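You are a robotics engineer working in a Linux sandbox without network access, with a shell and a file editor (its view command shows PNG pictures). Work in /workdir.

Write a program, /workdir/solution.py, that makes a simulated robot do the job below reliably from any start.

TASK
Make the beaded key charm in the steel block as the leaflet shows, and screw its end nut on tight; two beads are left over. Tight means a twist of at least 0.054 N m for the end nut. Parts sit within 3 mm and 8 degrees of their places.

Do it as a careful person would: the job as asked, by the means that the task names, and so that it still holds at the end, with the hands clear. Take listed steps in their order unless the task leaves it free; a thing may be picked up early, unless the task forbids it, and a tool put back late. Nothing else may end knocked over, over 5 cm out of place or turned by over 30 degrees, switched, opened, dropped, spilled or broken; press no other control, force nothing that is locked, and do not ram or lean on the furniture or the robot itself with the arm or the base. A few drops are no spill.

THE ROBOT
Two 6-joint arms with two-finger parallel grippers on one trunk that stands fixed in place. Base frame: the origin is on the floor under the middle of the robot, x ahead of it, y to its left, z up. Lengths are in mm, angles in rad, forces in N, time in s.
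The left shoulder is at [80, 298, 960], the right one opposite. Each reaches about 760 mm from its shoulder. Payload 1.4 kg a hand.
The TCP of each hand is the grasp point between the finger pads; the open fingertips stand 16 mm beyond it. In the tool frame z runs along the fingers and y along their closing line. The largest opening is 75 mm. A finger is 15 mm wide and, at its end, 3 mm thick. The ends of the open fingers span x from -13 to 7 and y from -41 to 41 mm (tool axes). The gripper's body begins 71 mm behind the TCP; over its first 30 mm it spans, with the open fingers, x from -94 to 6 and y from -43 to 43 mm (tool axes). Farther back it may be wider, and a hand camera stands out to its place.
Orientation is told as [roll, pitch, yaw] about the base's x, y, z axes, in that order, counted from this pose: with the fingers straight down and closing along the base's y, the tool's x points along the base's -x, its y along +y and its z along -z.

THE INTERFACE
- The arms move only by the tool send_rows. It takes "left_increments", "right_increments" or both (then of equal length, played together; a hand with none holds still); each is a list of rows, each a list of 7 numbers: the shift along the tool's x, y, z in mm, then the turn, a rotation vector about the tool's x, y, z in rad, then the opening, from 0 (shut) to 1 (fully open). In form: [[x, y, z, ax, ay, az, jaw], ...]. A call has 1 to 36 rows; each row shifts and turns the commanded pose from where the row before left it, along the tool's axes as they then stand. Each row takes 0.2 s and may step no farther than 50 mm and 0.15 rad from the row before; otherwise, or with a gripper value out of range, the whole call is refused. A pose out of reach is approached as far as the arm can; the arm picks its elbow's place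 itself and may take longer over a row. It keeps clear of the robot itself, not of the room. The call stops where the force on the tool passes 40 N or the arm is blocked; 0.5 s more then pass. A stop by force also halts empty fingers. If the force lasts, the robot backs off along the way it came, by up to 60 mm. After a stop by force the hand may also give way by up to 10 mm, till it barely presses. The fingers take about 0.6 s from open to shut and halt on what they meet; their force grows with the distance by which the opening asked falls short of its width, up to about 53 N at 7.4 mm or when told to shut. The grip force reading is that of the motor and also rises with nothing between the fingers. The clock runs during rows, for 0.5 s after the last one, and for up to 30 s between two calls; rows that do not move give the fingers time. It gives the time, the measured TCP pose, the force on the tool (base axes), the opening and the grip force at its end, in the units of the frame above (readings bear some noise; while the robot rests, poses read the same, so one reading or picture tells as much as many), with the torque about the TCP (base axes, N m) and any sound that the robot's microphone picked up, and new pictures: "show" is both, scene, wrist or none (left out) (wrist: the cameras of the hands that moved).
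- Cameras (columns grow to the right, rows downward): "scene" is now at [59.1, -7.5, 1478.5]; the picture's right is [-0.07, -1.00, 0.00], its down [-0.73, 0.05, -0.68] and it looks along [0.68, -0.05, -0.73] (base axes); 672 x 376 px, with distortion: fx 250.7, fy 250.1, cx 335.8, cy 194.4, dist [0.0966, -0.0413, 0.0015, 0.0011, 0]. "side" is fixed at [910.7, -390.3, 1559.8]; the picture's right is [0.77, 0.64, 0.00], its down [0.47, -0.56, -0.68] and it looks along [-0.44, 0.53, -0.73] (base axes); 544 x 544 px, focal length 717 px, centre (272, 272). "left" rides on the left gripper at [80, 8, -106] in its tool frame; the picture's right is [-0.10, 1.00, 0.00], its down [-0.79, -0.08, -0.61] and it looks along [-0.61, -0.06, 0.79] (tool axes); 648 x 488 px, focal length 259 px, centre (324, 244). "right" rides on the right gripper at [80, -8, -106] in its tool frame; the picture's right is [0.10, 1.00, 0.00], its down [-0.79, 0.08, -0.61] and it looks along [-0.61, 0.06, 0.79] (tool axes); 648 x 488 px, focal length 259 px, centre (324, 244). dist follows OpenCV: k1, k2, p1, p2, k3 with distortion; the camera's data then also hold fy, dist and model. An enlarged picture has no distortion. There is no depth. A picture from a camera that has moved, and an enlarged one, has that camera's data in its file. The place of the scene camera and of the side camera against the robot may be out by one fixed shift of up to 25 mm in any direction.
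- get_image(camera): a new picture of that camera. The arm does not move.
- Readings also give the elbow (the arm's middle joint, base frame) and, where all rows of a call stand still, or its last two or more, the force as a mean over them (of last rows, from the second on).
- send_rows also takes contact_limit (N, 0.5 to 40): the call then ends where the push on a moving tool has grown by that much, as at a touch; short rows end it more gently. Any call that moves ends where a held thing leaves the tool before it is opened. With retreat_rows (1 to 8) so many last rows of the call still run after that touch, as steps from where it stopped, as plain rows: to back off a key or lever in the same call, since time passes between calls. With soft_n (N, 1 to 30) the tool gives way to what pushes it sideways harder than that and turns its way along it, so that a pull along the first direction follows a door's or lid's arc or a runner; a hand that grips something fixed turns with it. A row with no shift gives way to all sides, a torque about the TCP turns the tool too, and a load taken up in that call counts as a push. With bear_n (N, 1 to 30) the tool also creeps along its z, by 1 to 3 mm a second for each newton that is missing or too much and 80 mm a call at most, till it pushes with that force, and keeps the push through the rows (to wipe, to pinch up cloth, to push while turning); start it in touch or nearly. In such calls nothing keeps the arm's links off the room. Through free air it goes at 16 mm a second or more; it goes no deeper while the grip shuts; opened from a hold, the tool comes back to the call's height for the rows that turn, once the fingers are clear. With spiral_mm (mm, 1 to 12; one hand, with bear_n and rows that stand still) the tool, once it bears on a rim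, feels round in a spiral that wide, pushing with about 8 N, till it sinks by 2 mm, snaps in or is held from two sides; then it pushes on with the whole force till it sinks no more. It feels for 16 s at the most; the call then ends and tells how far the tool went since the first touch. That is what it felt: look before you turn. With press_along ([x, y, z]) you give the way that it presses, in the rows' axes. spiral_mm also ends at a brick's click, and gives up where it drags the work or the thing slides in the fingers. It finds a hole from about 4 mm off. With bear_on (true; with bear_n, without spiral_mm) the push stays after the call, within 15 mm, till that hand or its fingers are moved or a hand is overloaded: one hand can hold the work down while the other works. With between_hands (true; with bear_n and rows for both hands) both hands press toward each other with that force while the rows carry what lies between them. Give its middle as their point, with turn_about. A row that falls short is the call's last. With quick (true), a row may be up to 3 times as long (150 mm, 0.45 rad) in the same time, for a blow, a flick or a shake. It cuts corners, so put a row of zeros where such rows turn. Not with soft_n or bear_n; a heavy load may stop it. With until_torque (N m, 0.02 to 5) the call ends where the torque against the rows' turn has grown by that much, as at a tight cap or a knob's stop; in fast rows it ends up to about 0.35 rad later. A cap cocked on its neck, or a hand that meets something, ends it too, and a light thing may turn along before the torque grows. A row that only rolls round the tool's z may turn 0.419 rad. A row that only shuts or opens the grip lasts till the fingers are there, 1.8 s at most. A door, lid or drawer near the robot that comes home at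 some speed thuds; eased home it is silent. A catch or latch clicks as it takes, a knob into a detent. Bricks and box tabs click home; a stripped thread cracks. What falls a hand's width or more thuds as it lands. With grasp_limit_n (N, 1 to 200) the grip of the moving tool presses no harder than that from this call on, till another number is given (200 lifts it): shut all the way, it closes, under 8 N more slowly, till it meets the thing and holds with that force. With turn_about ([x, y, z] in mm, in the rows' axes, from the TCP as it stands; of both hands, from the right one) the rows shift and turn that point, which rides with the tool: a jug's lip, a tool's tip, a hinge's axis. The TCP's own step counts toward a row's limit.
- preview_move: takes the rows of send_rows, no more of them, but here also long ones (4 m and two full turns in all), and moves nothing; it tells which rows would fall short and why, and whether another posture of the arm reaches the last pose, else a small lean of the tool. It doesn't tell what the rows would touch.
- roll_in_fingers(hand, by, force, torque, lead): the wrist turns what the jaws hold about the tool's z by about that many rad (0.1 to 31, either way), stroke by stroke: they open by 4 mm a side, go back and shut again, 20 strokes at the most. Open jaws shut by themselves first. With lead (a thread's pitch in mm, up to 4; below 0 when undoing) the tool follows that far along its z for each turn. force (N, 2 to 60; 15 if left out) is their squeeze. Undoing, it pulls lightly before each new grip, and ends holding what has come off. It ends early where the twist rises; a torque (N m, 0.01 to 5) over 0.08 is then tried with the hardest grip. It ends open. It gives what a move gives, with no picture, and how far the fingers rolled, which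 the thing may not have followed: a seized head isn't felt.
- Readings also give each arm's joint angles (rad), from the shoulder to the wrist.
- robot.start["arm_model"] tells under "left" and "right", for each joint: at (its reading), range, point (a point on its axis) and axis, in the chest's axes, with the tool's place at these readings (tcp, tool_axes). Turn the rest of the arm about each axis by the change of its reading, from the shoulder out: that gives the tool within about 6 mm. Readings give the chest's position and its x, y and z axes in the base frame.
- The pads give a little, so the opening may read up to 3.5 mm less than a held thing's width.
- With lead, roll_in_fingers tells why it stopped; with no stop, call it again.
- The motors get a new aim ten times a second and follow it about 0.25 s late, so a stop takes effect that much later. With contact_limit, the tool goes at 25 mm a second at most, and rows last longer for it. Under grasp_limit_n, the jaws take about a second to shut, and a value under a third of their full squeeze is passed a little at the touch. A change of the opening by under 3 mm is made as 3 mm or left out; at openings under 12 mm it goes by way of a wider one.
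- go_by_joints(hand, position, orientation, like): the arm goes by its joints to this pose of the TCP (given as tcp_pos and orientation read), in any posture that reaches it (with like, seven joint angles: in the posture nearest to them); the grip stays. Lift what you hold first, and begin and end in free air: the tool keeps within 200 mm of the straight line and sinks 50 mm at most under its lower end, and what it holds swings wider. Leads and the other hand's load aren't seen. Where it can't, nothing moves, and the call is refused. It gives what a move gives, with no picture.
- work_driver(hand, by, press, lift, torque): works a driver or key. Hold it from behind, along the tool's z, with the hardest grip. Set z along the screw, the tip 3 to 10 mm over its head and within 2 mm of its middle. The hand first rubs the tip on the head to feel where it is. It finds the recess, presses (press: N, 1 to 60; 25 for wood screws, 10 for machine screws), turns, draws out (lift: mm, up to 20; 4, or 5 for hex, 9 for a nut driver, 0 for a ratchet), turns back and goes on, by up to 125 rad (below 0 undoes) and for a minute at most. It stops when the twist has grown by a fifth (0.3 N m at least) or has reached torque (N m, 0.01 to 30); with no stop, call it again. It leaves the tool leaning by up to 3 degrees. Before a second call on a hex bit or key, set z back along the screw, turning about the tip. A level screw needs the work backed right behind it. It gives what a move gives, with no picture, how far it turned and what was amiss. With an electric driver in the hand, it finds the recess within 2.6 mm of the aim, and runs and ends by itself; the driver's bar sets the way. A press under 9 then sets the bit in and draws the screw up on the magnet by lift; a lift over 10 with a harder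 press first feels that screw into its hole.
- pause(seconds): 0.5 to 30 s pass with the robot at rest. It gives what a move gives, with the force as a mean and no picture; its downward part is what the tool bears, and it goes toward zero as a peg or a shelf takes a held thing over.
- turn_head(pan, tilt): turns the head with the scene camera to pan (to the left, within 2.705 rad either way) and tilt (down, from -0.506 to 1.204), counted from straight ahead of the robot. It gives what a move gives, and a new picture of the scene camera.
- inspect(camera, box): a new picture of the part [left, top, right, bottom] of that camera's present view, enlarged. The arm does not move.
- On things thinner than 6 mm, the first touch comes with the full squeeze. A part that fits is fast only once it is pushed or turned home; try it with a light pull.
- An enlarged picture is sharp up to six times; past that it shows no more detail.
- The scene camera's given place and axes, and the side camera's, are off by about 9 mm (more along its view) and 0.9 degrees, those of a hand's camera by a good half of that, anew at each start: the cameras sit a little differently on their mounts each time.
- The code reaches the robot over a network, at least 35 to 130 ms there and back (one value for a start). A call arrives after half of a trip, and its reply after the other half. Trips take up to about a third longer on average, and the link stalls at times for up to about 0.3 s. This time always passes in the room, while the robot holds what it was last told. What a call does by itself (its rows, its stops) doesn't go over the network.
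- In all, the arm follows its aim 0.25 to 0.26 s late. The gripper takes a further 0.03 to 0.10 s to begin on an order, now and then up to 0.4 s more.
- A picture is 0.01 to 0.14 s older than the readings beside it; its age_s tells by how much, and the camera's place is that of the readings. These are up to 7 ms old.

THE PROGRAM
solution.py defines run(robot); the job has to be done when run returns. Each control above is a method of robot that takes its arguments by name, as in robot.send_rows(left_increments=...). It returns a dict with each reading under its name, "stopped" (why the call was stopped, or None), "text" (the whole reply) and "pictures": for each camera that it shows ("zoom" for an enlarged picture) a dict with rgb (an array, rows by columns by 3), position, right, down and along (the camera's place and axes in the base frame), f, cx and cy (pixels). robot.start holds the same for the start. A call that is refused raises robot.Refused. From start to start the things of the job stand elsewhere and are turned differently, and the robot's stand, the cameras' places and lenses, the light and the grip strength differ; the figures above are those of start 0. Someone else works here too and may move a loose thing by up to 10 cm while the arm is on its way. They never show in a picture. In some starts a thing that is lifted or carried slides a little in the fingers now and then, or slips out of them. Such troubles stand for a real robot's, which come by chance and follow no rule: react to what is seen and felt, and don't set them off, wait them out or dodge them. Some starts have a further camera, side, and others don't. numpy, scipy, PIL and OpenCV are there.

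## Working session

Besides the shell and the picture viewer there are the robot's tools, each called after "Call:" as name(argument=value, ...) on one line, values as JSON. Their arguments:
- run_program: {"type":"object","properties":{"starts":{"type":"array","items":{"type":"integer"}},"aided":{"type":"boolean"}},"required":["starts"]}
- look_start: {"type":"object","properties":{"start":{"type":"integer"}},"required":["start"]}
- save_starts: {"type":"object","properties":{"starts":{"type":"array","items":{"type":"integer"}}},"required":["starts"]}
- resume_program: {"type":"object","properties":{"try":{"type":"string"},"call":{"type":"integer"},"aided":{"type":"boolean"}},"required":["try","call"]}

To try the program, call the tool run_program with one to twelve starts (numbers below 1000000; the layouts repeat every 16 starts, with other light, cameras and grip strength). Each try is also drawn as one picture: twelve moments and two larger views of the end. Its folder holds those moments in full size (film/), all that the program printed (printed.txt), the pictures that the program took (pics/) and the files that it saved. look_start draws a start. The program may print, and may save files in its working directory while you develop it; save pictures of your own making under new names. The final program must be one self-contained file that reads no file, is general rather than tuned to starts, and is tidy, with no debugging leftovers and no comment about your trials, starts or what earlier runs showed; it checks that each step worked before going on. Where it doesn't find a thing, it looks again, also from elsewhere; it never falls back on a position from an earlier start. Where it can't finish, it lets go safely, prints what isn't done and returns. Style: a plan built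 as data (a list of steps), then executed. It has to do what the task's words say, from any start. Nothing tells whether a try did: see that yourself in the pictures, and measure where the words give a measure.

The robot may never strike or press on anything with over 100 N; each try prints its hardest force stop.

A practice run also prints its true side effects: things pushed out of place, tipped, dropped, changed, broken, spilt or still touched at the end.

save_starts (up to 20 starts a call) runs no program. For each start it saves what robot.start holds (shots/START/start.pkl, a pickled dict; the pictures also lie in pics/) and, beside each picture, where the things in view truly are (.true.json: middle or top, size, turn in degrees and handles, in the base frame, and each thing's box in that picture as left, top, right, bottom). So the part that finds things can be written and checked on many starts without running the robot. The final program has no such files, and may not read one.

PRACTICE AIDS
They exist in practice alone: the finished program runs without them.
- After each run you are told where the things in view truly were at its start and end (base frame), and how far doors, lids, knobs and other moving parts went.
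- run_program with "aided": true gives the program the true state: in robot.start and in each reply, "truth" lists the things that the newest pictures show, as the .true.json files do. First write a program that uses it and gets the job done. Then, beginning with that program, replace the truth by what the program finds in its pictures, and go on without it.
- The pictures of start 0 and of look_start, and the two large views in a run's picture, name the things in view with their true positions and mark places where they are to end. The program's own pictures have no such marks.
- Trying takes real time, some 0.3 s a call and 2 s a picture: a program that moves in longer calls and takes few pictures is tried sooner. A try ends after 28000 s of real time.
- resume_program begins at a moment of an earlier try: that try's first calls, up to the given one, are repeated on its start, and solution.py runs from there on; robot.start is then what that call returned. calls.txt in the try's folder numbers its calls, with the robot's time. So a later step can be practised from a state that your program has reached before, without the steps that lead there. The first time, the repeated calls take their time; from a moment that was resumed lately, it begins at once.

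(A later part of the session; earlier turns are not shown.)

```bash
cd /workdir && cat src/80_plan.py
```

```text
# ---------------------------------------------------------------------------------- choosing grips and poses

# Where between the fingers the middle of a part lies best (tool axes), and by how much the tool may stay higher.
HOLD = np.array([0, 0, 10.0])
RAISES = np.array([0, 1.5, 3, 4.5, 5.5, 6.5])
FLIP = Pose(np.zeros(3), about(0, np.pi))
HOVER = 11.0
RELAY_COST = 3.5
FIRST_TURN = rad(70)


def reach_cost(arm, tool):
    """What speaks against a pose of the tool: joints near their limits, and poses nearby where something went wrong."""
    room = joint_room(arm.calibration.joints(tool))
    again = sum(np.exp(-(norm(tool.p - failed.p) / 90) ** 2 - ((tool.R - failed.R) ** 2).sum((-1, -2)) / 0.3) for failed in arm.failures)
    return np.where(room > 0.07, excess(-room, -0.3, 0.17) + np.minimum(again, 1), np.inf)


def excess(value, free, scale):
    return (np.maximum(value - free, 0) / scale) ** 2


def lean_of(tool):
    return np.degrees(np.arctan2(-tool.R[..., 2, 0], -tool.R[..., 2, 2]))


def low_end(kind):
    """How far under its origin a part ends."""
    return -kind.points[:, 2].min()


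def hold_cost(point):
    """What speaks against holding a thing by this point, which is in the tool's axes: being near the pad's edge."""
    x, z = point[..., 0], point[..., 2]
    margin = np.minimum(np.minimum(17 - z, 7.3 - x), 0.75 * (x + 7.5) + 0.66 * (17 - z))
    return np.where(margin > 1.5, excess(-margin, -7, 4.2), np.inf)


def closing_lines(part):
    """The ways to close on a part: tool axes, the point between the fingers, the width there and a cost."""
    kind, pose = part.kind, part.pose
    level = swing(UP, unit(pose.z + [1e-6, 0, 0])) @ about(2, heading(pose.z))
    across = level @ hand(*grid(rad(np.arange(0, 360, 10)), rad(np.arange(-180, 180, 7.5))))
    if kind is BAR:
        return [(across, pose.at(z * UP), kind.width, cost) for z, cost in ((48, 0), (90, 2))]
    flip, spin = grid(rad([90, -90]), rad(np.arange(0, 360, 15)))
    return [(across, pose.p, 2 * norm(kind.points[:, :2]).max(), 0), (level @ about(2, spin) @ about(0, flip), pose.p, kind.height, 1)]


def grips(arm, part, ground, obstacles):
    """All ways in which an arm can take a part: the tool's poses, the openings and what speaks against each."""
    found = []
    for axes, centre, width, cost in closing_lines(part):
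        axes = axes[(axes[:, 2, 2] < -0.6) & (np.abs(axes[:, 2, 1]) < 0.45)]
        axes = axes[np.isfinite(reach_cost(arm, Pose(centre - rotate(axes, HOLD), axes)))]
        tools = Pose(centre - rotate(axes[:, None], HOLD) + RAISES[:, None] * UP, axes[:, None])
        cost = (cost + hold_cost(tools.inverse().at(centre)) + (axes[:, None, 2, 1] / 0.2) ** 2
                + reach_cost(arm, tools) + reach_cost(arm, tools.moved(60 * UP)))

        def clear(tools, opening, prisms):
            balls = hand_balls(round(opening))
            return (gaps(tools.place(balls[:, :3]), prisms) - balls[:, 3]).min(-1)

        cost[clear(tools, width, ground) < 0.5] = np.inf
        best = np.arange(len(axes)), cost.argmin(1)
        tools, cost = tools[best][np.isfinite(cost[best])], cost[best][np.isfinite(cost[best])]
        for gap, narrow in ((6.5, 0), (3.5, 1.2)):
            room = np.minimum(*(clear(tools, opening, obstacles) for opening in (width, width + 2 * gap)))
            fits = (room > 0.5) & (clear(tools, width + 2 * gap, ground) > 0.2)
            found.append((tools.p[fits], tools.R[fits], np.full(fits.sum(), width + 2 * gap),
                          (cost + narrow + excess(-room, -6, 4))[fits]))
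    places, axes, openings, costs = map(np.concatenate, zip(*found))
    return Pose(places, axes), openings, costs


def deliveries(arm, kind, holds):
    """For parts that lie so in the tool: the tool's poses over the place where they go, and their costs."""
    spins = about(2, rad([0, 180] if kind is BAR else np.arange(0, 360, 10)))
    places = arm.room.seat @ Pose((HOVER + low_end(kind) + ROD * (kind is not BAR)) * UP, spins)
    if not kind.one_way:
        places = Pose(places.p[0], np.concatenate([places.R, places.R @ FLIP.R]))
    tools = places[None] @ holds.inverse()[:, None]
    cost = np.full(tools.p.shape[:-1], np.inf)
    likely = (np.abs(tools.R[..., 2, 1]) < 0.3) & (lean_of(tools) > -35) & (lean_of(tools) < 105)
    over, under = tools[likely], tools[likely].moved(-30 * UP)
    cost[likely] = (reach_cost(arm, over) + reach_cost(arm, under) + excess(np.abs(lean_of(over) - 40), 10, 20)
                    + 0.8 * ((heading(-over.R[..., 0] + over.z) / rad(40) + 1.6 * SIDES[arm.side]) ** 2)
                    + np.where(under.at(HAND[-1, :3])[:, 2] < TABLE + 40, np.inf, 0))
    if kind is NUT:
        cost[likely] += reach_cost(arm, under.turned(about(2, -FIRST_TURN), arm.room.seat.p))
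    return tools, cost


def direct_costs(arm, part, ground, obstacles):
    """The grips on a part, and what each costs with the part taken straight to its place."""
    tools, openings, costs = grips(arm, part, ground, obstacles)
    return tools, openings, costs, costs + deliveries(arm, part.kind, tools.inverse() @ part.pose)[1].min(1, initial=np.inf)


def free_spots(arm):
    """A few places on bare, even ground where the arm can put a part down."""
    room = arm.room
    x, y = grid(np.arange(-135, 61, 15), np.arange(-330, 331, 15))
    points = room.block.p + np.stack([x, y, 0 * x], 1)
    distance = norm((points - arm_base(arm.side))[:, :2])
    even = np.abs(gaps(points * [1, 1, 0], room.ground()[1:])) > 26
    space = np.minimum(gaps(points, room.obstacles()), 75)
    merit, spots = np.where(even & (space > 35), space - 0.4 * np.abs(distance - 350), -np.inf), []
    while len(spots) < 3 and np.isfinite(merit.max()):
        spots.append(points[merit.argmax()])
        merit[norm(points - spots[-1]) < 65] = -np.inf
    return [np.r_[spot[:2], room.level(spot)] for spot in spots]


@lru_cache(maxsize=2000)
def prospect(arm, kind, spot, yaw, tilt):
    """What it will cost to take a part to its place from a spot, where its axis has this heading and tilt."""
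    part = Part(kind, arm.room.resting(kind, Pose(spot, about(2, rad(yaw)) @ about(1, rad(tilt)))))
    floor = [[0, 0, 0, 3000, 3000, 0, spot[2]]]
    return direct_costs(arm, part, floor, [post(spot, 1, 0)])[3].min(initial=12.0)


def set_down(arm, kind, holds):
    """The best way to put a part down that lies in the tool in one of these ways, to take it afresh.

    Gives the cost for each of the holds, and the tool's pose.
    """
    room, axes = arm.room, hand(*grid(rad(np.arange(0, 360, 15)), rad(np.arange(-30, 46, 15))))
    best, poses = np.full(len(holds), np.inf), [None] * len(holds)
    turned = axes @ holds.R[:, None]
    tilt = degrees_between(turned[..., 2], UP)
    rest = np.round(tilt / 90) * 90
    which, how = np.nonzero((np.abs(tilt - rest) < 17) & ((rest == 90) | (kind is not BAR)))
    tilt, rest, turned = tilt[which, how], rest[which, how], turned[which, how]
    yaw = np.round(np.degrees(heading(turned[..., 2])) / 15) * 15 % (360 if kind.one_way else 180) * (rest == 90)
    balls = hand_balls(round(kind.width + 12))
    for spot in free_spots(arm):
        tools = room.resting(kind, Pose(spot, turned)).moved(UP) @ holds[which].inverse()
        drop = np.maximum(spot[2] + 1 - (tools.place(balls[:, :3])[..., 2] - balls[:, 3]).min(-1), 0)
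        tools = tools.moved(drop[:, None] * UP)
        cost = reach_cost(arm, tools) + reach_cost(arm, tools.moved(50 * UP)) + (drop / 3) ** 2 + ((tilt - rest) / 17) ** 2
        for k in np.flatnonzero(cost < 8):
            cost[k] += prospect(arm, kind, tuple(spot), yaw[k], rest[k] if kind.one_way else rest[k] % 180)
            if cost[k] < best[which[k]] and arm.clearance(arm.calibration.joints(tools[k]), room.obstacles(), kind.width + 12) > 6:
                best[which[k]], poses[which[k]] = cost[k], tools[k]
    return best, poses


@dataclass
class Grip:
    arm: Arm
    part: Part
    tool: Pose
    opening: float
    cost: float

    @property
    def way(self):
        """The direction of approach: as nearly downward as the fingers can slide past the part."""
        closing = self.tool.R[:, 1]
        return unit(closing * closing[2] - UP)

    def before(self, distance):
        return self.tool.moved(-distance * self.way)


def best_grip(arms, parts, like=None):
    """The best grip on one of these parts, with a preference for one like an earlier choice."""
    room, options = arms[0].room, []
    found = [(arm, part, *direct_costs(arm, part, room.ground(2.5), room.obstacles(part))) for arm in arms for part in parts]
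    best_direct = min(direct.min(initial=np.inf) for *_, direct in found)
    for arm, part, tools, openings, costs, totals in found:
        if best_direct > RELAY_COST + 1 and len(tools):
            some = np.argsort(costs + 0.3 * np.cos(np.arange(len(costs))))[:120]
            onward = set_down(arm, part.kind, tools[some].inverse() @ part.pose)[0]
            totals[some] = np.minimum(totals[some], costs[some] + RELAY_COST + onward)
        if like is not None and len(tools):
            totals = totals + np.minimum(2 * norm(turn_of(tools.R @ like.tool.R.T)), 1)
        totals = totals + norm(part.pose.p - arm_base(arm.side)) / 300
        options += [Grip(arm, part, tools[k], openings[k], totals[k]) for k in np.argsort(totals)[:1]]
    grip = min(options, key=lambda grip: grip.cost, default=None)
    if grip is None or not np.isfinite(grip.cost):
        raise Trouble(f'no hand can get hold of the {parts[0].kind.name}')
    return grip


def viewpoint(arm, point, beside, angle, slope, near, distances=(200, 240, 290, 350)):
    """A pose from which the arm's camera has a free view of a point.

    It looks down by about slope degrees, and about angle degrees off the line of sight beside; near are joint angles.
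    """
    yaw, lean, distance = grid(rad(np.arange(-150, 151, 10)), rad(np.arange(-15, 76, 7.5)), distances)
    axes = hand(yaw, lean)
    sight = rotate(axes, about(1, rad(-21))[:, 2])
    tools = Pose(point - distance[:, None] * sight - rotate(axes, arm.calibration.eye.p), axes)
    q = arm.calibration.joints(tools)
    cost = (reach_cost(arm, tools) + ((degrees_between(sight, beside) - angle) / 11) ** 2 + ((distance - 200) / 90) ** 2
            + ((90 - degrees_between(sight, -UP) - slope) / 15) ** 2 + np.nan_to_num(np.abs(q - near).max(1)))
    prisms = arm.room.ground() + arm.room.obstacles()
    order = np.argsort(cost)[:min(np.isfinite(cost).sum(), 400)]
    for k in order:
        line = point - np.arange(45, distance[k], 12)[:, None] * sight[k]
        theirs, radii = arm.other.balls(arm.other.q, arm.other.opening)
        if (arm.clearance(q[k], prisms, arm.jaw) > 22 and gaps(line, prisms).min() > 11
                and (not arm.other.held or arm.distance_to_other(q[k], arm.jaw) > 35 and (cdist(line, theirs) - radii).min() > 13)):
            return tools[k]
    raise Trouble(f'the {arm.side} hand finds no free view')


def stations(arm, count=6):
    """Joint angles of very different poses, high over the table, from which the camera shows the block and a board."""
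    sign, block = SIDES[arm.side], arm.room.block.p
    board = max((pose.p for _, pose in arm.room.landmarks[1:]), key=lambda p: sign * p[1])
    x, y, z, yaw, lean, roll = grid(np.arange(240, 481, 40), sign * np.arange(-40, 321, 60), (945, 1010),
                                    rad(np.arange(-120, 121, 20)), rad(np.arange(0, 61, 15)), rad([-15, 0, 15]))
    tools = Pose(np.stack([x, y, z], 1), hand(yaw, lean, roll))
    q, cameras = arm.calibration.joints(tools), tools @ arm.calibration.eye
    usable = (joint_room(q) > 0.15) & (x < block[0] + 20)
    for point, margin in ((block, 0.17), (board, 0.13)):
        local = cameras.inverse().at(point)
        u, v = (local[:, :2] / local[:, 2:]).T
        usable &= (local[:, 2] > 0) & (np.abs(u) < 1) & (np.abs(v + 0.55) < 0.39 - margin) & (norm(local) < 430)
        usable &= unit(point - cameras.p)[:, 2] < -0.5
    usable[usable] = arm.clearance(q[usable], arm.room.obstacles(), FULL_OPENING) > 25
    q, weight = q[usable], np.array([1.5, 1.5, 1.5, 1, 1, 0.6])
    if len(q) < count:
        raise Trouble(f'the {arm.side} hand cannot be brought to see the block')
    chosen, tour = [q[norm((q - q.mean(0)) * weight).argmax()]], [arm.q]
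    while len(chosen) < count:
        chosen.append(q[cdist(q * weight, np.array(chosen) * weight).min(1).argmax()])
    while chosen:
        tour.append(chosen.pop(np.abs(np.array(chosen) - tour[-1]).max(1).argmin()))
    return tour[1:]


def stroke(arm, nut):
    """The tool's pose at the start of the longest clockwise stroke that the arm can make on the nut, and its angle."""
    step, prisms, options = rad(5), arm.room.ground() + arm.room.obstacles(), []
    for lean in (42, 35, 50, 25):
        axes = hand(np.arange(np.pi, -np.pi, -step), rad(lean))
        tools = Pose(nut - rotate(axes, [0, 0, 10.5]), axes)
        q = arm.calibration.joints(tools)
        usable = (joint_room(q, -0.95) > 0.17) & (joint_room(arm.calibration.joints(tools.moved(-40 * tools.z))) > 0.05)
        usable[usable] = arm.clearance(q[usable], prisms, 40) > 9
        ends = np.flatnonzero(np.diff(np.r_[0, usable, 0])).reshape(-1, 2)
        for first, last in ends:
            spare = max(last - first - 25, 0)
            options.append((tools[first + spare // 2], (last - first - 1 - spare) * step, abs(lean - 42) / 60))
    if not options:
        return None, 0.0
    return max(options, key=lambda option: option[1] - option[2])[:2]
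```

```bash
cd /workdir && cat src/90_job.py
```

```text
# ---------------------------------------------------------------------------------- the job

TABLE_MIDDLE = np.array([540.0, 20.0, TABLE])
NEAR_TILES = [(x, y, 0) for x in (75, -100) for y in (270, 0, -270)]
FAR_TILES = [(x, y, 0) for x, side in ((75, 530), (-100, 530), (220, 300)) for y in (side, -side)]
BEAD_GRIP, NUT_GRIP, BAR_GRIP = 14.0, 22.0, 45.0
TIGHT = 0.13


class Job:
    def __init__(self, robot):
        self.robot, self.room, self.head = robot, Room(), Head(robot)
        self.arms = [Arm(robot, side, self.room) for side in SIDES]
        self.arms[0].other, self.arms[1].other = self.arms[::-1]
        self.ruled_out, self.offered = [], False

    @property
    def holder(self):
        return next((arm for arm in self.arms if arm.held), None)

    def park(self):
        for arm in sorted(self.arms, key=lambda arm: -SIDES[arm.side] * arm.tool.p[1]):
            arm.park()

    # ------------------------------------------------------------------ finding things

    def overview(self):
        """A head picture of the table with the block and the boards in it."""
        for pan, tilt, width in ((0.0, 1.0, 1.25), (0.15, 0.9, 1.7), (-0.15, 1.1, 1.7)):
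            self.head.aim(pan, tilt)
            view = self.head.photo(TABLE_MIDDLE + [30, 0, 0], width)
            found = find_landmarks(view, TABLE_MIDDLE)
            if found:
                return view, found
        raise Trouble('the block and the boards are not to be seen')

    def tiles(self, offsets):
        return [self.head.photo(self.room.block.p + offset, 0.42) for offset in offsets]

    def calibrate(self):
        """Measures the head camera and both arms against the block and the boards."""
        room, head = self.room, self.head
        self.park()
        overview, found = self.overview()
        from_head = [Sighting(None, None, head.given, [edges for *_, edges in found])]
        room.landmarks, head.error, *_ = adjust(from_head, [landmark[:2] for landmark in found], {})
        from_head += [Sighting(None, None, head.given, fit_landmarks(view, room.landmarks, (5, 3, 2))[0])
                      for view in self.tiles(NEAR_TILES)]
        room.landmarks, head.error, *_ = adjust(from_head, room.landmarks, {})
        overview.pose = head.given.nudged(head.error)
        room.leaflet = find_leaflet(overview, room.block)

        shots = []
        for arm in self.arms:
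            for q in stations(arm):
                reply = arm.travel(arm.calibration.tool(q), FULL_OPENING, show='wrist')
                shots.append((arm.side, arm.q, reply['pictures'][arm.side]))
            arm.park()
        fitted = {arm.side: Calibration(arm.side, find_eye([p for side, _, p in shots if side == arm.side], arm.calibration.eye))
                  for arm in self.arms}
        for matcher in (register, lambda view, landmarks: fit_landmarks(view, landmarks, (4, 2.5, 1.5))):
            from_hands = [Sighting(side, q, None, matcher(beyond_fingers(p, fitted[side].camera(q)), room.landmarks)[0])
                          for side, q, p in shots]
            room.landmarks, head.error, fitted, agreement = adjust(from_hands + from_head, room.landmarks, fitted)
        for arm in self.arms:
            own = [(q, p, share) for (side, q, p), share in zip(shots, agreement) if side == arm.side]
            if sum(share > 4 for *_, share in own) < len(own) - 1:
                raise Trouble(f'the pictures of the {arm.side} hand do not agree')
            arm.calibration = fitted[arm.side]
            arm.grey = room.grey([beyond_fingers(p, arm.calibration.camera(q)) for q, p, _ in own])

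    def survey(self, thorough=False):
        """Finds all parts that are not yet in place. A thorough survey also looks farther out, and with both hands."""
        room = self.room
        self.park()
        overview, found = self.overview()
        room.update_landmarks([landmark[:2] for landmark in found])
        room.leaflet = find_leaflet(overview, room.block)
        grey = room.grey([overview])
        looks = [(view, grey) for view in self.tiles(NEAR_TILES + FAR_TILES * thorough)]
        for arm in self.arms * thorough:
            point = room.block.p + [30, 50 * SIDES[arm.side], 0]
            arm.travel(viewpoint(arm, point, hand(-SIDES[arm.side] * rad(60), rad(35))[:, 2], 0, 55, arm.q, (310, 350)))
            looks.append((arm.photo(around(point, 100)), arm.grey))
            arm.park()
        spots = distinct([spot for view, grey in looks for spot in round_spots(view.without(room.backdrop(), 2), grey, room.block)])
        kinds = CHARM[len(room.stack) + bool(self.holder):] + LEFT_OVER
        room.parts = self.find_bar(overview, spots) if BAR in kinds else []
        taken = [ball[:3] for part in room.parts for ball in part.balls()] + [room.stand] * (room.stand is not None)
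        spots = [s for s in spots if all(norm(np.cross(p - s.place, unit(s.place - s.view.pose.p))) > 9 for p in taken)]
        kinds = [kind for kind in kinds if kind is not BAR]
        room.parts += [Part(kind, room.grounded(kind, seen, 30))
                       for kind, seen in zip(kinds, identify(spots, kinds, self.ruled_out)) if seen]
        room.strays = [s.place for s in spots
                       if s.roundness > 0.25 and all(norm(s.place - part.pose.p) > 16 for part in room.parts)]

    def find_bar(self, overview, spots):
        """The bar, standing or else lying, as a list of one part or of none."""
        room, wrong = self.room, [place for kind, place in self.ruled_out if kind is BAR]
        seen = find_standing_bar([spot for spot in spots if all(norm(spot.place - place) > 15 for place in wrong)])
        if seen:
            room.stand = room.grounded(BAR, seen, 30).p
            return [Part(BAR, Pose(room.stand, room.board_under(room.stand).R))]
        found = []
        for pose in lying_bars(overview.without(room.rims() + room.backdrop(), 2), room.block.p):
            view = self.head.photo(pose.at(45 * UP), 0.3).without(room.rims(), 1)
            guesses = [Pose(pose.at(48 * UP), lying(*grid(np.degrees(heading(pose.z)) + end + np.arange(-2, 3), (0, 45, 90, 135))))
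                       @ Pose(-48 * UP) for end in (0, 180)]
            found += [observe([view], BAR.shape, some, 20, 0.03, 1) for some in guesses]
        seen = max(found, key=lambda seen: seen.score)
        return [Part(BAR, room.grounded(BAR, seen, 30))] * bool(seen.quality[0] > 0.3)

    def locate(self, kind):
        """The parts of a kind that lie about. None may be missing once one has been offered to the rod."""
        needed = CHARM[len(self.room.stack):].count(kind) if self.offered else 1
        for last in (False, True):
            parts = [part for part in self.room.parts if part.kind is kind]
            if len(parts) >= needed:
                return parts
            if not last:
                self.survey(thorough=True)
        self.ruled_out.clear()
        raise Trouble(f'the {kind.name} is not to be found')

    def examine(self, arm, part, views):
        """Takes a close look at a part, to go with the views so far, and corrects its pose. Gives how it is seen."""
        kind, pose, reach = part.kind, part.pose, 7 if views or part.studied else 14
        shape, turns = kind.shape, pose.R[None] if part.studied else kind.turns
        if part.standing:
            shape, turns = STANDING_BAR, swing(pose.z, directions(2, 6)) @ pose.R
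        elif kind is BAR:
            yaw, spin, tilt = grid((-2, 0, 2), np.arange(0, 180, 15), (-3, 0, 3))
            turns = lying(np.degrees(heading(pose.z)) + yaw, spin, degrees_between(pose.z, UP) + tilt)
        points = pose.place(kind.points)
        views = views + [arm.photo(np.concatenate([points + shift for shift in around(0, reach + 4)]))]
        seen = observe(views, shape, Pose(pose.p, turns), reach, 0.04 if kind is BAR else 0.12)
        if seen.quality.mean() < 0.24 or seen.quality.min() < 0.12 or not arm.sees_colour(kind, seen):
            self.ruled_out.append((kind, pose.p))
            raise Trouble(f'the {kind.name} is not where it was seen')
        part.pose = self.room.grounded(kind, seen, 4)
        return seen

    def study(self, part):
        """Looks for the hole of a rounded part, from up to three sides; it is not where it would have been seen."""
        kind, views, turns = part.kind, [], part.kind.turns
        arm = min(self.arms, key=lambda arm: norm(part.pose.p - arm_base(arm.side)))
        part.studied = False
        for angle in heading(part.pose.p - arm_base(arm.side)) + rad([0, 100, -100]):
            arm.travel(viewpoint(arm, part.pose.p, hand(angle, rad(48))[:, 2], 0, 42, arm.q))
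            seen = self.examine(arm, part, views)
            views, axes = seen.views, find_hole(kind, seen.views[-1], seen.poses.p[-1])
            if axes is not None:
                turns = axes[None]
                break
            facing = dot(turns[..., 2], seen.sights[-1])
            turns = turns[(facing if kind.one_way else np.abs(facing)) < 0.55]
        if not len(turns):
            raise Trouble(f'the {kind.name} shows no hole')
        part.pose = self.room.grounded(kind, observe(views, kind.shape, Pose(part.pose.p, turns), 7), 4)
        part.studied = True

    # ------------------------------------------------------------------ taking parts

    def pick_up(self, kind):
        parts = self.locate(kind)
        if kind.rounded:
            self.study(parts[0])
        grip = best_grip(self.arms, parts)
        arm, part, hover = grip.arm, grip.part, grip.before(65)
        arm.jaw = grip.opening
        sight = unit(part.middle - (hover @ arm.calibration.eye).p)
        arm.travel(viewpoint(arm, part.middle, sight, 32, 50, arm.calibration.joints(hover)))
        seen = self.examine(arm, part, [])
        grip = best_grip([arm], [part], grip)
        for _ in range(3):
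            arm.travel(grip.before(65), grip.opening)
            seen = self.examine(arm, part, seen.views[-1:])
            grip = best_grip([arm], [part], grip)
            if norm(turn_of(grip.tool.R @ arm.tool.R.T)) < 0.5:
                break
        arm.travel(grip.before(26), grip.opening)
        arm.settle(grip.before(16), 1.8)
        arrived = arm.creep(grip.tool, grip.way, 6) < 3
        if arrived:
            arm.close(BAR_GRIP if kind is BAR else BEAD_GRIP)
        if not arrived or not arm.grips(kind) or not 4 < grip.opening - arm.opening < 21:
            arm.open(grip.opening)
            arm.move(grip.before(45))
            raise Trouble(f'the fingers missed the {kind.name}')
        self.room.parts.remove(part)
        self.offered = False
        hold = arm.tool.inverse() @ part.pose
        arm.held = Part(kind, hold.moved(-arm.tool.local(part.middle) * EYE[1]))
        arm.move(grip.before(20), grip.before(45))

    def put_down(self, arm, tool):
        part = arm.held
        arm.travel(tool.moved(22 * UP))
        arm.creep(tool, -UP, 7)
        pose = self.room.resting(part.kind, arm.load)
        arm.open(arm.opening + 13)
        self.room.parts.append(Part(part.kind, pose))
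        arm.move(tool.moved(50 * UP))

    def take(self, kind):
        """Gets a part into a hand so that it can be put in its place; it may have to be laid down and taken anew."""
        for _ in range(4):
            if not self.holder:
                self.pick_up(kind)
            arm = self.holder
            direct = deliveries(arm, kind, arm.held.pose[None])[1].min() + 100 * (arm.held.mishaps > 2)
            if direct < RELAY_COST + 1:
                return arm
            (onward,), (tool,) = set_down(arm, kind, arm.held.pose[None])
            if direct < RELAY_COST + onward + 1:
                return arm
            if tool is None:
                break
            self.put_down(arm, tool)
        raise Trouble(f'the {kind.name} cannot be brought upright')

    # ------------------------------------------------------------------ putting parts in place

    def find_held(self, arm, views, reach):
        """Corrects how the part lies in the fingers. Gives how both hands' views show it, and by how much elsewhere."""
        kind, load = arm.held.kind, arm.load.moved(-arm.held.middle[1] * arm.tool.R[:, 1])
        tilts = np.arange(-20, 21, 5) if kind is BAR else np.arange(-30, 31, 10) if kind is NUT else np.arange(-60, 61, 15)
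        spins = np.arange(-84, 90, 7) if kind is BAR else np.arange(0, 60, 15) if kind.faceted else [0]
        tilt, spin = grid(rad(tilts), rad(spins))
        guesses = load.turned(turn(tilt[:, None] * arm.tool.R[:, 1]), arm.tool.at(HOLD)) @ Pose(np.zeros(3), about(2, spin))
        reaches = [(reach, reach) if kind is BAR else (1.5, 7), (reach, reach)]
        seen = observe(views, BAR_FOOT if kind is BAR else kind.shape, guesses, reaches, 0.08, 3)
        if seen.quality.mean() < 0.25 or seen.quality.min() < 0.1:
            raise Trouble(f'the {kind.name} is not made out from both hands')
        centre, axes = fuse(seen.poses.p, seen.sights, [3, 6], [0.2, 2]), seen.poses.R[0]
        if kind.rounded:
            change = swing(load.z, axes[:, 2])
            axes = turn(turn_of(change) * np.clip(norm(turn_of(change)) / rad(24), 0, 1)) @ load.R
        arm.held.pose = arm.tool.inverse() @ Pose(centre, axes)
        return seen, seen.poses.p - centre

    def find_target(self, view, guess, reach, hidden):
        """Where a view shows the slot or, once the bar stands, the rod's tip, which may be hidden in a part."""
        room = self.room
        ribbed = room.stack and not hidden and ROD - room.filled > 2 * THREAD
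        tip = find_thread(view, guess, reach) if ribbed else guess
        if tip is not None:
            shape = room.rod_top() if room.stack else OPEN_SLOT
            axes = swing(UP, unit(tip - room.seat.p)) if room.stack else room.seat.R
            seen = observe([view], shape, Pose(tip[None], axes), 1 if ribbed else reach, 0.02, 1)
            right = unit(np.cross(seen.sights[0], UP))
            if seen.quality[0] > 0.2:
                return tip + right * dot(seen.poses.p[0] - tip, right) if ribbed else seen.poses.p[0]
        raise Trouble(f'the {"rod" if room.stack else "slot"} is not made out from both hands')

    def compare(self, arm, target, reach, hidden=False):
        """Measures the held part against the slot or the rod's tip, from both hands; gives where that target is."""
        points = np.concatenate([around(arm.load.p, 14 + reach), around(target, 10 + reach), around(target - 30 * UP, 14)])
        views = [arm.photo(points), arm.other.photo(points)]
        seen, offsets = self.find_held(arm, views, max(reach, 6))
        views = [view.without([pose.place(arm.held.kind.points)], 0.5) for view, pose in zip(views, seen.poses)]
        found = np.array([self.find_target(view, target + offset, reach, hidden) for view, offset in zip(views, offsets)])
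        place, heights = triangulate(found - offsets, unit(found - [view.pose.p for view in views]))
        if np.ptp(heights) > 3 and not hidden:
            raise Trouble(f'the hands do not agree on the place for the {arm.held.kind.name}')
        return np.r_[place, heights.mean()]

    def bring(self, arm):
        """Takes the held part to over its place, and the other hand to where its camera sees both. Gives that place."""
        kind, observer = arm.held.kind, arm.other
        tools, costs = deliveries(arm, kind, arm.held.pose[None])
        over = tools[0, costs[0].argmin()]
        if (over @ arm.held.pose).z[2] < 0:
            arm.held.pose = arm.held.pose @ FLIP
        self.offered = True
        arm.travel(over.moved(6 * UP))
        target = self.room.seat.p + ROD * UP * (kind is not BAR)
        angle, slope = (80, 33) if kind is BAR else (138, 14)
        observer.travel(viewpoint(observer, target, unit(target - arm.camera.p), angle, slope, observer.q))
        return target

    def line_up(self, arm, target, first_reach):
        """Holds the part just over its place. Gives that place, the tool's pose as the part enters it, and the way in."""
        kind, seat = arm.held.kind, self.room.seat
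        for reach in (first_reach, 6, 6, 6, 6, 6):
            target = self.compare(arm, target, reach)
            way = -UP if kind is BAR else unit(seat.p - target)
            axes = swing(arm.load.z, -way) @ arm.load.R
            if kind is BAR:
                axes = seat.R @ about(2, np.pi * (dot(axes[:, 0], seat.R[:, 0]) < 0))
            entry = Pose(target - low_end(kind) * way, axes) @ arm.held.pose.inverse()
            off, askew = entry.p - arm.tool.p, norm(turn_of(entry.R @ arm.tool.R.T))
            if askew > rad(40):
                raise Trouble(f'the {kind.name} lies wrongly in the fingers')
            if norm(np.cross(off, way)) < 3 and dot(off, way) < 14 and askew < rad(4):
                return target, entry, way
            arm.settle(entry.moved(-8 * way), 1.8)
        raise Trouble(f'the {kind.name} cannot be lined up')

    def insert(self, kind, push):
        """Takes a part and lines it up until push, which tells whether it has gone in, succeeds. Gives the arm."""
        arm = self.take(kind)
        target = self.bring(arm)
        for reach in (12, 7, 7):
            target, entry, way = self.line_up(arm, target, reach)
            if push(arm, entry, way):
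                return arm
            arm.move(entry.moved(-9 * way), pace=0.4)
        raise Trouble(f'the {kind.name} does not go in its place')

    def on_rod(self, arm, entry, way):
        """Looks whether the rod runs into the held part, which has gone from its entry along the way."""
        tip = (entry @ arm.held.pose).p + low_end(arm.held.kind) * way
        tip = tip + np.cross(way, np.cross(arm.load.p - tip, way))
        try:
            return norm(np.cross(self.compare(arm, tip, 3, hidden=True) - arm.load.p, way)) < 2.2
        except Trouble:
            return False

    def push_bar(self, arm, entry, way):
        home = entry.moved((TAB + 1) * way)
        left = arm.creep(home, way, 3.5, guided=TAB)
        for radius, twist in ((1.5, 2), (2.5, 4), (3, 7)):
            if left > 3.5:
                arm.circle(radius, twist)
                left = arm.creep(home, way, 3.5, guided=2 * TAB)
        return left <= 3.5

    def push_bead(self, arm, entry, way):
        """Slides a bead over the rod's tip and on, as far down as the fingers can follow."""
        room = self.room
        free = ROD - room.filled
        depths = np.arange(6, max(min(free - 4, 25), free - 25) + 0.1, 1)
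        q = arm.calibration.joints(entry.moved(depths[:, None] * way))
        usable = joint_room(q) > 0.03
        usable[usable] = arm.clearance(q[usable], room.ground() + room.obstacles(), arm.opening + 16) > 1.5
        depth = depths[max(np.cumprod(usable).sum() - 1, 0)]
        first = min(depth, 11)
        if arm.creep(entry.moved(first * way), way, 3.5, guided=first) > 2.5 or not self.on_rod(arm, entry, way):
            return False
        arm.creep(entry.moved(depth * way), way, 15, guided=depth)
        return True

    def push_nut(self, arm, entry, way):
        return arm.creep(entry.moved(5 * way), way, 2.5, guided=5, press=4) <= 3.5 and self.on_rod(arm, entry, way)

    def seat_bar(self):
        self.insert(BAR, self.push_bar).release()

    def thread(self, kind):
        self.insert(kind, self.push_bead).release()

    def start_nut(self):
        arm = self.insert(NUT, self.push_nut)
        arm.other.park()
        self.turn_nut(arm, arm.load.p, FIRST_TURN)
        arm.release()

    def turn_nut(self, arm, nut, angle, **options):
        start = arm.target
        angles = np.linspace(0, -angle, int(abs(angle) / 0.12) + 2)[1:]
        return arm.move(*[start.turned(about(2, a), nut) for a in angles], still=0, **options)

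    def in_place(self, kind):
        """Looks whether a part has got to its place, and if so takes note of that."""
        if not self.offered or self.holder:
            return False
        pose = self.room.place_of(kind)
        guesses = pose @ Pose(np.zeros(3), about(2, rad(np.arange(0, 60, 15) if kind.faceted else [0])))
        for arm in sorted(self.arms, key=lambda arm: norm(arm.tool.p - pose.p)):
            if not arm.faces(pose.p):
                arm.travel(viewpoint(arm, pose.p, unit(pose.p - arm_base(arm.side)), 30, 25, arm.q))
            seen = observe([arm.photo(around(pose.p, 28))], SEATED_BAR if kind is BAR else kind.shape, guesses, 7, 0.03, 1)
            if seen.quality[0] > 0.25 and abs(seen.poses.p[0, 2] - pose.p[2]) < 4 and arm.sees_colour(kind, seen):
                self.room.stack.append(kind)
                self.offered = False
                for each in self.arms:
                    each.failures.clear()
                return True
        return False

    def find_nut(self, arm):
        """Where a hand's camera shows the nut, and how far the nut still has to sink."""
        room, pose = self.room, self.room.place_of(NUT)
        view = arm.photo(around(pose.p - 8 * UP, 36))
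        beads = observe([view], room.rod_top(), room.seat.moved(ROD * UP[None]), 9, 0.02, 1)
        nut = observe([view], NUT.shape, beads.poses.moved(NUT_ENDS * UP + THREAD_TURNS * PITCH / 2 * UP), 4, 0.03, 1)
        if min(*beads.quality, *nut.quality) < 0.2:
            room.stack.remove(NUT)
            self.offered = True
            raise Setback('the nut is not seen on the rod')
        rise = np.diff([sight[2] / norm(sight[:2]) for sight in (*beads.sights, *nut.sights)])[0]
        return nut.poses.p[0], rise * norm((pose.p - view.pose.p)[:2]) - NUT_ENDS

    def tighten(self):
        """Turns the nut stroke by stroke, until two strokes in a row are stopped by its twist, and sees that it is down."""
        place = self.room.place_of(NUT).p
        arm, start, angle = max(((arm, *stroke(arm, place)) for arm in self.arms), key=lambda option: option[2])
        if angle < rad(30):
            raise Trouble('no hand can turn the nut')
        arm.other.park()
        arm.travel(start.moved(-40 * start.z), 32)
        nut, to_sink = self.find_nut(arm)
        start = start.moved(nut - place)
        turned, stops = 0.0, 0
        while stops < 2:
            if turned > 2 * np.pi * (THREAD_TURNS + 2):
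                raise Trouble('the nut does not get tight')
            arm.settle(start.moved(-min(turned / (2 * np.pi) * PITCH, max(to_sink, 0)) * UP), 1.6)
            arm.close(NUT_GRIP)
            if abs(arm.opening - NUT.width) > 3.5:
                raise Trouble('the fingers missed the nut')
            before = arm.tool
            reply = self.turn_nut(arm, nut, angle, until_torque=TIGHT)
            done = -turn_of(arm.tool.R @ before.R.T)[2]
            turned += done
            stops = stops + 1 if reply['stopped'] else 0
            arm.open(32)
            self.turn_nut(arm, nut, -done)
        arm.move(start.moved(-40 * start.z))
        if self.find_nut(arm)[1] > 1.5:
            raise Trouble('the nut is not yet down')

    # ------------------------------------------------------------------ after trouble

    def regroup(self):
        """Makes the next attempt begin with free hands and a new survey, and go about it from other poses."""
        prospect.cache_clear()
        for arm in self.arms:
            if arm.held:
                arm.held.mishaps += 1
            if not arm.parked:
                arm.failures.append(arm.tool)
            arm.back_off()
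        if self.room.parts or self.room.stack:
            self.survey()

    def let_go(self):
        """Lays down what is held and takes the hands away."""
        for arm in self.arms:
            arm.back_off()
            if arm.held:
                _, (tool,) = set_down(arm, arm.held.kind, arm.held.pose[None])
                if tool is None:
                    raise Trouble(f'there is no place to lay the {arm.held.kind.name} down')
                self.put_down(arm, tool)
        self.park()
```

```bash
cd /workdir && cat src/95_run.py; cat dev/wrap.py; cat tools/mk.sh; cat dev/lab.py
```

```text
# ---------------------------------------------------------------------------------- the plan

@dataclass
class Step:
    """Something to do, and the part that has to be seen in its place afterwards, if any."""
    name: str
    action: object
    arguments: tuple = ()
    places: Kind = None


PLAN = [
    Step('measure the robot against the block and the boards', Job.calibrate),
    Step('find the parts', Job.survey),
    Step('stand the bar in the block', Job.seat_bar, places=BAR),
    *[Step(f'thread the {bead.name}', Job.thread, (bead,), bead) for bead in BEADS],
    Step('start the end nut', Job.start_nut, places=NUT),
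    Step('screw the end nut tight', Job.tighten),
    Step('take the hands away', Job.park),
]
GIVE_UP = [Step('let go', Job.let_go)]
ATTEMPTS = 12


def carry_out(job, step):
    """Does a step, unless an earlier attempt is seen to have worked after all, and checks it."""
    if not (step.places and job.in_place(step.places)):
        step.action(job, *step.arguments)
        if step.places and not job.in_place(step.places):
            raise Trouble(f'the {step.places.name} is not seen in its place')


def execute(job, plan):
    """Goes through a plan, trying each step afresh after trouble. Gives the steps that are not done."""
    done, troubled, failed = 0, False, [0] * len(plan)
    while done < len(plan) and failed[done] < ATTEMPTS:
        try:
            if troubled:
                job.regroup()
            carry_out(job, plan[done])
            done, troubled = done + 1, False
        except (Trouble, job.robot.Refused) as trouble:
            print(f'{plan[done].name}: {trouble}')
            failed[done] += 1
            done, troubled = done - isinstance(trouble, Setback), True
    return plan[done:]


def run(robot):
    job = Job(robot)
    left = execute(job, PLAN)
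    if left:
        execute(job, GIVE_UP)
        print('Not done:', '; '.join(step.name for step in left))
    else:
        print('The charm is made and its nut is tight.')


# ================================================================ development wrapper (never part of the final file)
import pickle as _pk, time as _tm, sys as _sys, traceback as _tb, os as _os, builtins as _bi
from PIL import Image as _Im
np.set_printoptions(precision=1, suppress=True, linewidth=200)
_S = dict(calls=0, t=0.0, n=0, truth={}, job=None, cpu=_tm.process_time())
_KINDS = {k.name: k for k in CHARM + LEFT_OVER}
_SHAPES = {n: v for n, v in list(globals().items()) if isinstance(v, Shape)}
def _log(*a):
    _bi.print('%4d %5.0f' % (_S['calls'], _S['t']), *a, file=open('log.txt', 'a'))
def print(*a):
    _log('PRINT', *a); _bi.print('[%d]' % _S['calls'], *a)
class _Robot:
    def __init__(s, r): s.r, s.start, s.Refused = r, r.start, r.Refused
    def __getattr__(s, name):
        def call(**kw):
            out = getattr(s.r, name)(**kw); _S['calls'] += 1; _S['t'] = out.get('time_s', _S['t'])
            if out.get('truth'): _S['truth'] = out['truth']
            for line in out.get('text', '').split('\n'):
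                if 'sound' in line.lower() or 'heard' in line.lower(): _log('SOUND', line[:200])
            if out.get('stopped'): _log('STOPPED', out['stopped'])
            return out
        return call
class _P(_pk.Pickler):
    def persistent_id(s, o):
        if isinstance(o, _Robot): return ('robot', 0)
        if isinstance(o, Kind): return ('kind', o.name)
        if isinstance(o, Shape):
            for n, v in _SHAPES.items():
                if v is o: return ('shape', n)
        if isinstance(o, type) and o.__name__ in globals() and globals()[o.__name__] is o: return ('class', o.__name__)
class _U(_pk.Unpickler):
    def persistent_load(s, i):
        return _S['robot'] if i[0] == 'robot' else _KINDS[i[1]] if i[0] == 'kind' else globals()[i[1]]
def _checkpoint(job, what):
    k = next((i for i, st in enumerate(PLAN) if st is _S['step']), -1)
    _P(open('cp_%d.pkl' % _S['calls'], 'wb')).dump((k, _S['calls'], job)); _log('CHECKPOINT', what)
def _draw(view, shape, pose, size, label):
    z = size / max(view.free.shape)
    im = cv2.resize(np.clip(view.rgb * (0.6 + 0.4 * view.free[..., None]), 0, 255).astype(np.uint8), None, fx=z, fy=z, interpolation=cv2.INTER_AREA)
    e, uv, n = shape.edges(view, pose)
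    for p, s in zip((uv + .5) * z - .5, e.sided): cv2.circle(im, tuple(np.round(p * 16).astype(int).tolist()), 6, (255, 0, 255) if s else (0, 255, 0), -1, cv2.LINE_AA, 4)
    cv2.putText(im, label, (2, 11), 0, .4, (255, 255, 0), 1, cv2.LINE_AA); return im
_observe = observe
def observe(views, shape, guesses, reach, *a, **k):
    seen = _observe(views, shape, guesses, reach, *a, **k); who = _sys._getframe(1).f_code.co_name
    if who not in ('identify', '<listcomp>', 'find_standing_bar'):
        _S['n'] += 1; _os.makedirs('obs', exist_ok=True); name = 'obs/%03d_%d_%s' % (_S['calls'], _S['n'], who)
        for i, v in enumerate(seen.views):
            _Im.fromarray(_draw(v, shape, seen.poses[i], 260, '%d %s q%.2f' % (_S['calls'], who, seen.quality[i]))).save(name + '_%d.jpg' % i, quality=90)
        _P(open(name + '.pkl', 'wb')).dump(([(cv2.imencode('.png', v.rgb.astype(np.uint8))[1], v.pose, v.f, v.centre, np.packbits(v.free > .5)) for v in views], shape if any(shape is v for v in _SHAPES.values()) else next((k for k in _KINDS.values() if k.shape is shape), shape), guesses, reach, a, k))
        _log('  obs', who, 'q', np.round(seen.quality * 100), 'shift', *(seen.poses.p - guesses.p[len(guesses) // 2]), 'z', seen.poses.z[0] * 100)
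    return seen
_colour = Arm.sees_colour
def _sees(arm, kind, seen):
    c = colour_at(seen.views[-1], seen.poses.p[-1], arm.grey); _log('  colour', kind.name, c * 100, 'misfit %.1f' % colour_misfit(kind, c)); return _colour(arm, kind, seen)
Arm.sees_colour = _sees
_command = Arm.command
_RNG = np.random.default_rng(int(_os.getcwd().split('start')[-1]) if 'start' in _os.getcwd() else 0); _DROPS = {}
_hphoto = Head.photo
def _hp(head, point, width):
    v = _hphoto(head, point, width); _os.makedirs('head', exist_ok=True)
    _P(open('head/%03d.pkl' % _S['calls'], 'wb')).dump((cv2.imencode('.png', v.rgb.astype(np.uint8))[1], v.pose, v.f, v.centre, width, _S['truth'])); return v
Head.photo = _hp
def _cmd(arm, path, *a, **k):
    f = _sys._getframe(1); names = []
    while f and len(names) < 3: names.append(f.f_code.co_name); f = f.f_back
    r = None; q0 = arm.q
    if arm.held and 'travel' in names and len(path) > 3 and _DROPS.get(arm.held.kind.name.replace('round ', '')[:3], 0) > 0:
        _DROPS[arm.held.kind.name.replace('round ', '')[:3]] -= 1; n = max(1, int(len(path) * min(_RNG.uniform(0, 1.3), 1)))
        _command(arm, path[:n], still=0); _log('INJECTED DROP at', arm.load.p, n, len(path))
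        arm.robot.send_rows(**{arm.side + '_increments': [[0] * 6 + [(arm.opening + 7) / 75]] * 2}); path = path[n - 1:]
    try:
        r = _command(arm, path, *a, **k); return r
    finally:
        _pk.dump((arm.side, names, q0, np.array(path), joints_for(arm.side, arm.sent), arm.q, bool(r and not r['stopped']), bool(arm.held), r and r[arm.side + '_joint angles']), open('moves.pkl', 'ab'))
        _log('   ', arm.side[0], '<'.join(n for n in names if n != 'move'), len(path), 'at', arm.tool.p, 'yl %.0f %.0f' % (np.degrees(heading(arm.tool.z - arm.tool.R[:, 0])), lean_of(arm.tool)), 'lag', arm.target.p - arm.tool.p, np.degrees(turn_of(arm.target.R @ arm.tool.R.T)),
             'o %.1f %.0f' % (arm.opening, arm.squeeze), *(['F', np.array(r[arm.side + '_force']), 'Mz %.2f' % arm.moment[2]] if r else []))
Arm.command = _cmd
def _truth(name, near):
    T = [t for t in _S['truth'] if t['name'] == name]
    if T:
        t = min(T, key=lambda t: norm(np.array(t['centre']) - near)); return 'TRUE %s tilt %s yaw %s' % (np.array(t['centre']) - near, t['tilt'], t['yaw'])
    return ''
def _after(cls, name, fn):
    old = getattr(cls, name)
    def new(*a, **k):
        out = old(*a, **k); fn(out, *a, **k); return out
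    setattr(cls, name, new)
_after(Job, 'examine', lambda out, job, arm, part, views: _log('  part', part.kind.name, part.pose.p, 'tilt %.0f' % degrees_between(part.pose.z, UP), _truth(part.kind.name, part.pose.at(48.5 * UP * (part.kind is BAR)))))
_after(Job, 'compare', lambda out, job, arm, target, reach, hidden=False: _log('  hold', arm.held.pose.p, arm.held.pose.z * 100, 'target', out - job.room.seat.p, 'load', arm.load.p - out, 'yaw %.1f' % np.degrees(heading(job.room.seat.R.T @ arm.load.R[:, 0])), 'apart %.0f' % degrees_between(out - arm.camera.p, out - arm.other.camera.p)))
_after(Job, 'survey', lambda out, job, thorough=False: _log('  survey', [(p.kind.name.replace('round ', '')[:5], *np.round(p.pose.p).astype(int).tolist(), int(degrees_between(p.pose.z, UP))) for p in job.room.parts], 'strays', np.array(job.room.strays)))
_after(Job, 'calibrate', lambda out, job: _log('  block', job.room.block.p, 'leaflet', job.room.leaflet and job.room.leaflet.p, *[np.degrees(a.calibration.offsets) for a in job.arms]))
_after(Job, 'find_nut', lambda out, job, arm: _log('  nut', out[0] - job.room.place_of(NUT).p, 'to sink %.1f' % out[1]))
_after(Job, 'on_rod', lambda out, job, *a: _log('  on_rod', out))
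_tri = triangulate
def triangulate(*a):
    out = _tri(*a); _log('  heights', out[1]); return out
_thread = find_thread
def find_thread(view, tip, reach):
    out = _thread(view, tip, reach)
    if out is None:
        _log('  NO THREAD'); _os.makedirs('obs', exist_ok=True); _S['n'] += 1
        _Im.fromarray(_draw(view.patch(tip, 50, 6), Shape([rod(-20, 0)]), Pose(tip), 260, '%d nothread' % _S['calls'])).save('obs/%03d_%d_nothread_0.jpg' % (_S['calls'], _S['n']))
    return out
_after(Job, 'take', lambda out, job, kind: _checkpoint(job, 'holding'))
_best = best_grip
def best_grip(*a):
    t = _tm.process_time(); g = _best(*a); h = g.tool.inverse() @ g.part.pose
    _log('  grip', g.arm.side, g.part.kind.name, 'cost %.1f' % g.cost, 'yl %.0f %.0f' % (np.degrees(heading(g.tool.z - g.tool.R[:, 0])), lean_of(g.tool)), 'hold', h.p, h.z * 100, 'open %.0f' % g.opening, 'cpu %.1f' % (_tm.process_time() - t)); return g
for _st in PLAN: _st.action = getattr(Job, _st.action.__name__)
_carry, _run = carry_out, run
def carry_out(job, step):
    _S['step'] = step; _log('STEP', step.name, 'cpu %.0f' % (_tm.process_time() - _S['cpu'])); _checkpoint(job, step.name)
    if _STOP is not None and step is PLAN[_STOP]: raise SystemExit
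    return _carry(job, step)
def run(robot):
    _S['robot'] = robot = _Robot(robot)
    try:
        if _RESUME is None: return _run(robot)
        k, _S['calls'], job = _U(open(_RESUME, 'rb')).load()
        if _SCRIPT: return globals()[_SCRIPT](job)
        job.robot = robot; print('left', [s.name for s in execute(job, PLAN[k:])])
    except SystemExit: pass
    except Exception:
        _log(_tb.format_exc()); _bi.print('CRASH', _tb.format_exc()[-600:])
    finally: _log('END cpu %.0f' % (_tm.process_time() - _S['cpu']))
#!/bin/bash
# [DROPS="dict(cha=2,end=1)"] mk.sh [stop step index|None] [checkpoint path] [script file defining script(job)]
cd /workdir; { cat src/*.py dev/wrap.py; echo "_STOP=${1:-None}"; echo "_DROPS=${DROPS:-dict()}"; if [ -n "$2" ]; then echo "_RESUME='/workdir/$2'"; else echo "_RESUME=None"; fi; if [ -n "$3" ]; then cat $3; echo "_SCRIPT='script'"; else echo "_SCRIPT=None"; fi; } > solution.py; python -c "exec(open('/workdir/solution.py').read())"
# offline workbench: loads all src parts
import glob,pickle,json,sys,time,os
for _f in sorted(glob.glob('/workdir/src/*.py')): exec(compile(open(_f).read(),_f,'exec'),globals())
np.set_printoptions(precision=2,suppress=True,linewidth=170)
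from PIL import Image
def loadpic(path):
    d=json.load(open(path.replace('.png','.json'))); d['rgb']=np.array(Image.open(path).convert('RGB')); return d
def draw(view,items,zoom=1,label=''):
    im=cv2.resize(np.clip(view.rgb*(0.6+0.4*view.free[...,None]),0,255).astype(np.uint8),None,fx=zoom,fy=zoom,interpolation=cv2.INTER_CUBIC)
    for it in items:
        shape,pose=it[:2]; col=it[2] if len(it)>2 else (0,255,0)
        e,uv,n=shape.edges(view,pose)
        for p,s in zip((uv+.5)*zoom-.5,e.sided): cv2.circle(im,tuple(np.round(p*16).astype(int).tolist()),8,(255,0,255) if s else col,-1,cv2.LINE_AA,4)
    for k,l in enumerate(label.split('\n')): cv2.putText(im,l,(2,11+12*k),0,.38,(255,255,0),1,cv2.LINE_AA)
    return im
def sheet(ims,cols,out='/workdir/view/a.png'):
    h=max(i.shape[0] for i in ims);w=max(i.shape[1] for i in ims); M=np.zeros((h*((len(ims)+cols-1)//cols),w*cols,3),np.uint8)
    for k,i in enumerate(ims): M[k//cols*h:k//cols*h+i.shape[0],k%cols*w:k%cols*w+i.shape[1]]=i
    Image.fromarray(M).save(out)
def pose_of(r,h):
    o=r[h+'_orientation']; return Pose(r[h+'_tcp_pos'],about(2,o[2])@about(1,o[1])@about(0,o[0])@DOWNWARD)
def hand_view(p,cal,q):
    v=View.of(p,cal.camera(q)); v.free[205:,120:550]=0; return v
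def calibrate(D,verbose=False):
    t0=time.time(); hp=D['head']; given=camera_pose(hp[0]); v=View.of(hp[0],given)
    L=find_landmarks(v,np.array([500,20,740.])); S=[Sighting(None,None,given,[l[2] for l in L])]
    lm,head,_,_=adjust(S,[l[:2] for l in L],{})
    for p in hp[1:]: S.append(Sighting(None,None,given,fit_landmarks(View.of(p,given.nudged(head)),lm,(5,3,2))[0]))
    lm,head,_,_=adjust(S,lm,{}); arms={}
    if verbose: print('head only',lm[0][1].p,head[:3],np.degrees(head[3:]))
    for h in SIDES:
        R=[(r,p) for hh,r,p in D['cal'] if hh==h]; arms[h]=Calibration(h,find_eye([p for r,p in R],pose_of(R[0][0],h).inverse()@camera_pose(R[0][1])))
    Q=[(h,joints_for(h,pose_of(r,h)),p) for h,r,p in D['cal']]
    R=[register(hand_view(p,arms[h],q),lm) for h,q,p in Q]
    lm,head,arms,g=adjust(S+[Sighting(h,q,None,m[0]) for (h,q,p),m in zip(Q,R)],lm,arms)
    if verbose: print(' reg',np.array([m[1].sum()/80 for m in R]),'\n ba ',g[len(S):],'%.1f'%(time.time()-t0))
    R=[fit_landmarks(hand_view(p,arms[h],q),lm,(4,2.5,1.5)) for h,q,p in Q]
    SS=S+[Sighting(h,q,None,m[0]) for (h,q,p),m in zip(Q,R)]
    lm,head,arms,g=adjust(SS,lm,arms)
    if verbose: print(' ba2',g[len(S):],g[:len(S)],'%.1f'%(time.time()-t0))
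    return lm,head,arms,SS
def head_sets():
    """(start, pictures, truth) of every head survey on disk"""
    T0=pickle.load(open('/workdir/dev/truth.pkl','rb')); out=[]
    for f in sorted(glob.glob('/workdir/runs/02[01]_*/data.pkl')):
        D=pickle.load(open(f,'rb')); k=int(f.split('start')[1].split('/')[0]); out.append((k,D['head'],list({(t['name'],tuple(t['centre'])):t for t in D['truth']+T0[k%16]}.values())))
    for f in sorted(glob.glob('/workdir/runs/007_*/log.pkl')):
        k=int(f.split('start')[1].split('/')[0]); L=pickle.load(open(f,'rb'))
        out.append((k,[p for e in L for n,p in e.get('pics',[]) if n=='zoom' and p['rgb'].shape[1]==672],T0[k]))
    return out
_KINDS={k.name:k for k in CHARM+LEFT_OVER}
class _U(pickle.Unpickler):
    def persistent_load(s,i): return None if i[0]=='robot' else _KINDS[i[1]] if i[0]=='kind' else globals()[i[1]]
def load_obs(path):
    V,shape,guesses,reach,a,k=_U(open(path,'rb')).load(); views=[]
    for png,pose,f,c,free in V:
        rgb=cv2.imdecode(png,1).astype(np.float32); views.append(View(rgb,pose,f,c,np.unpackbits(free)[:rgb.shape[0]*rgb.shape[1]].reshape(rgb.shape[:2]).astype(np.float32)))
    return views,shape.shape if isinstance(shape,Kind) else shape,guesses,reach,a,k
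def obs_files(run,call=None,key=''):
    return sorted(glob.glob('/workdir/runs/%s/obs/%s*%s.pkl'%(run,'%03d_'%call if call is not None else '',key)),key=lambda f:int(os.path.basename(f).split('_')[1]))
def load_job(path): return _U(open(path,'rb')).load()[2]
```

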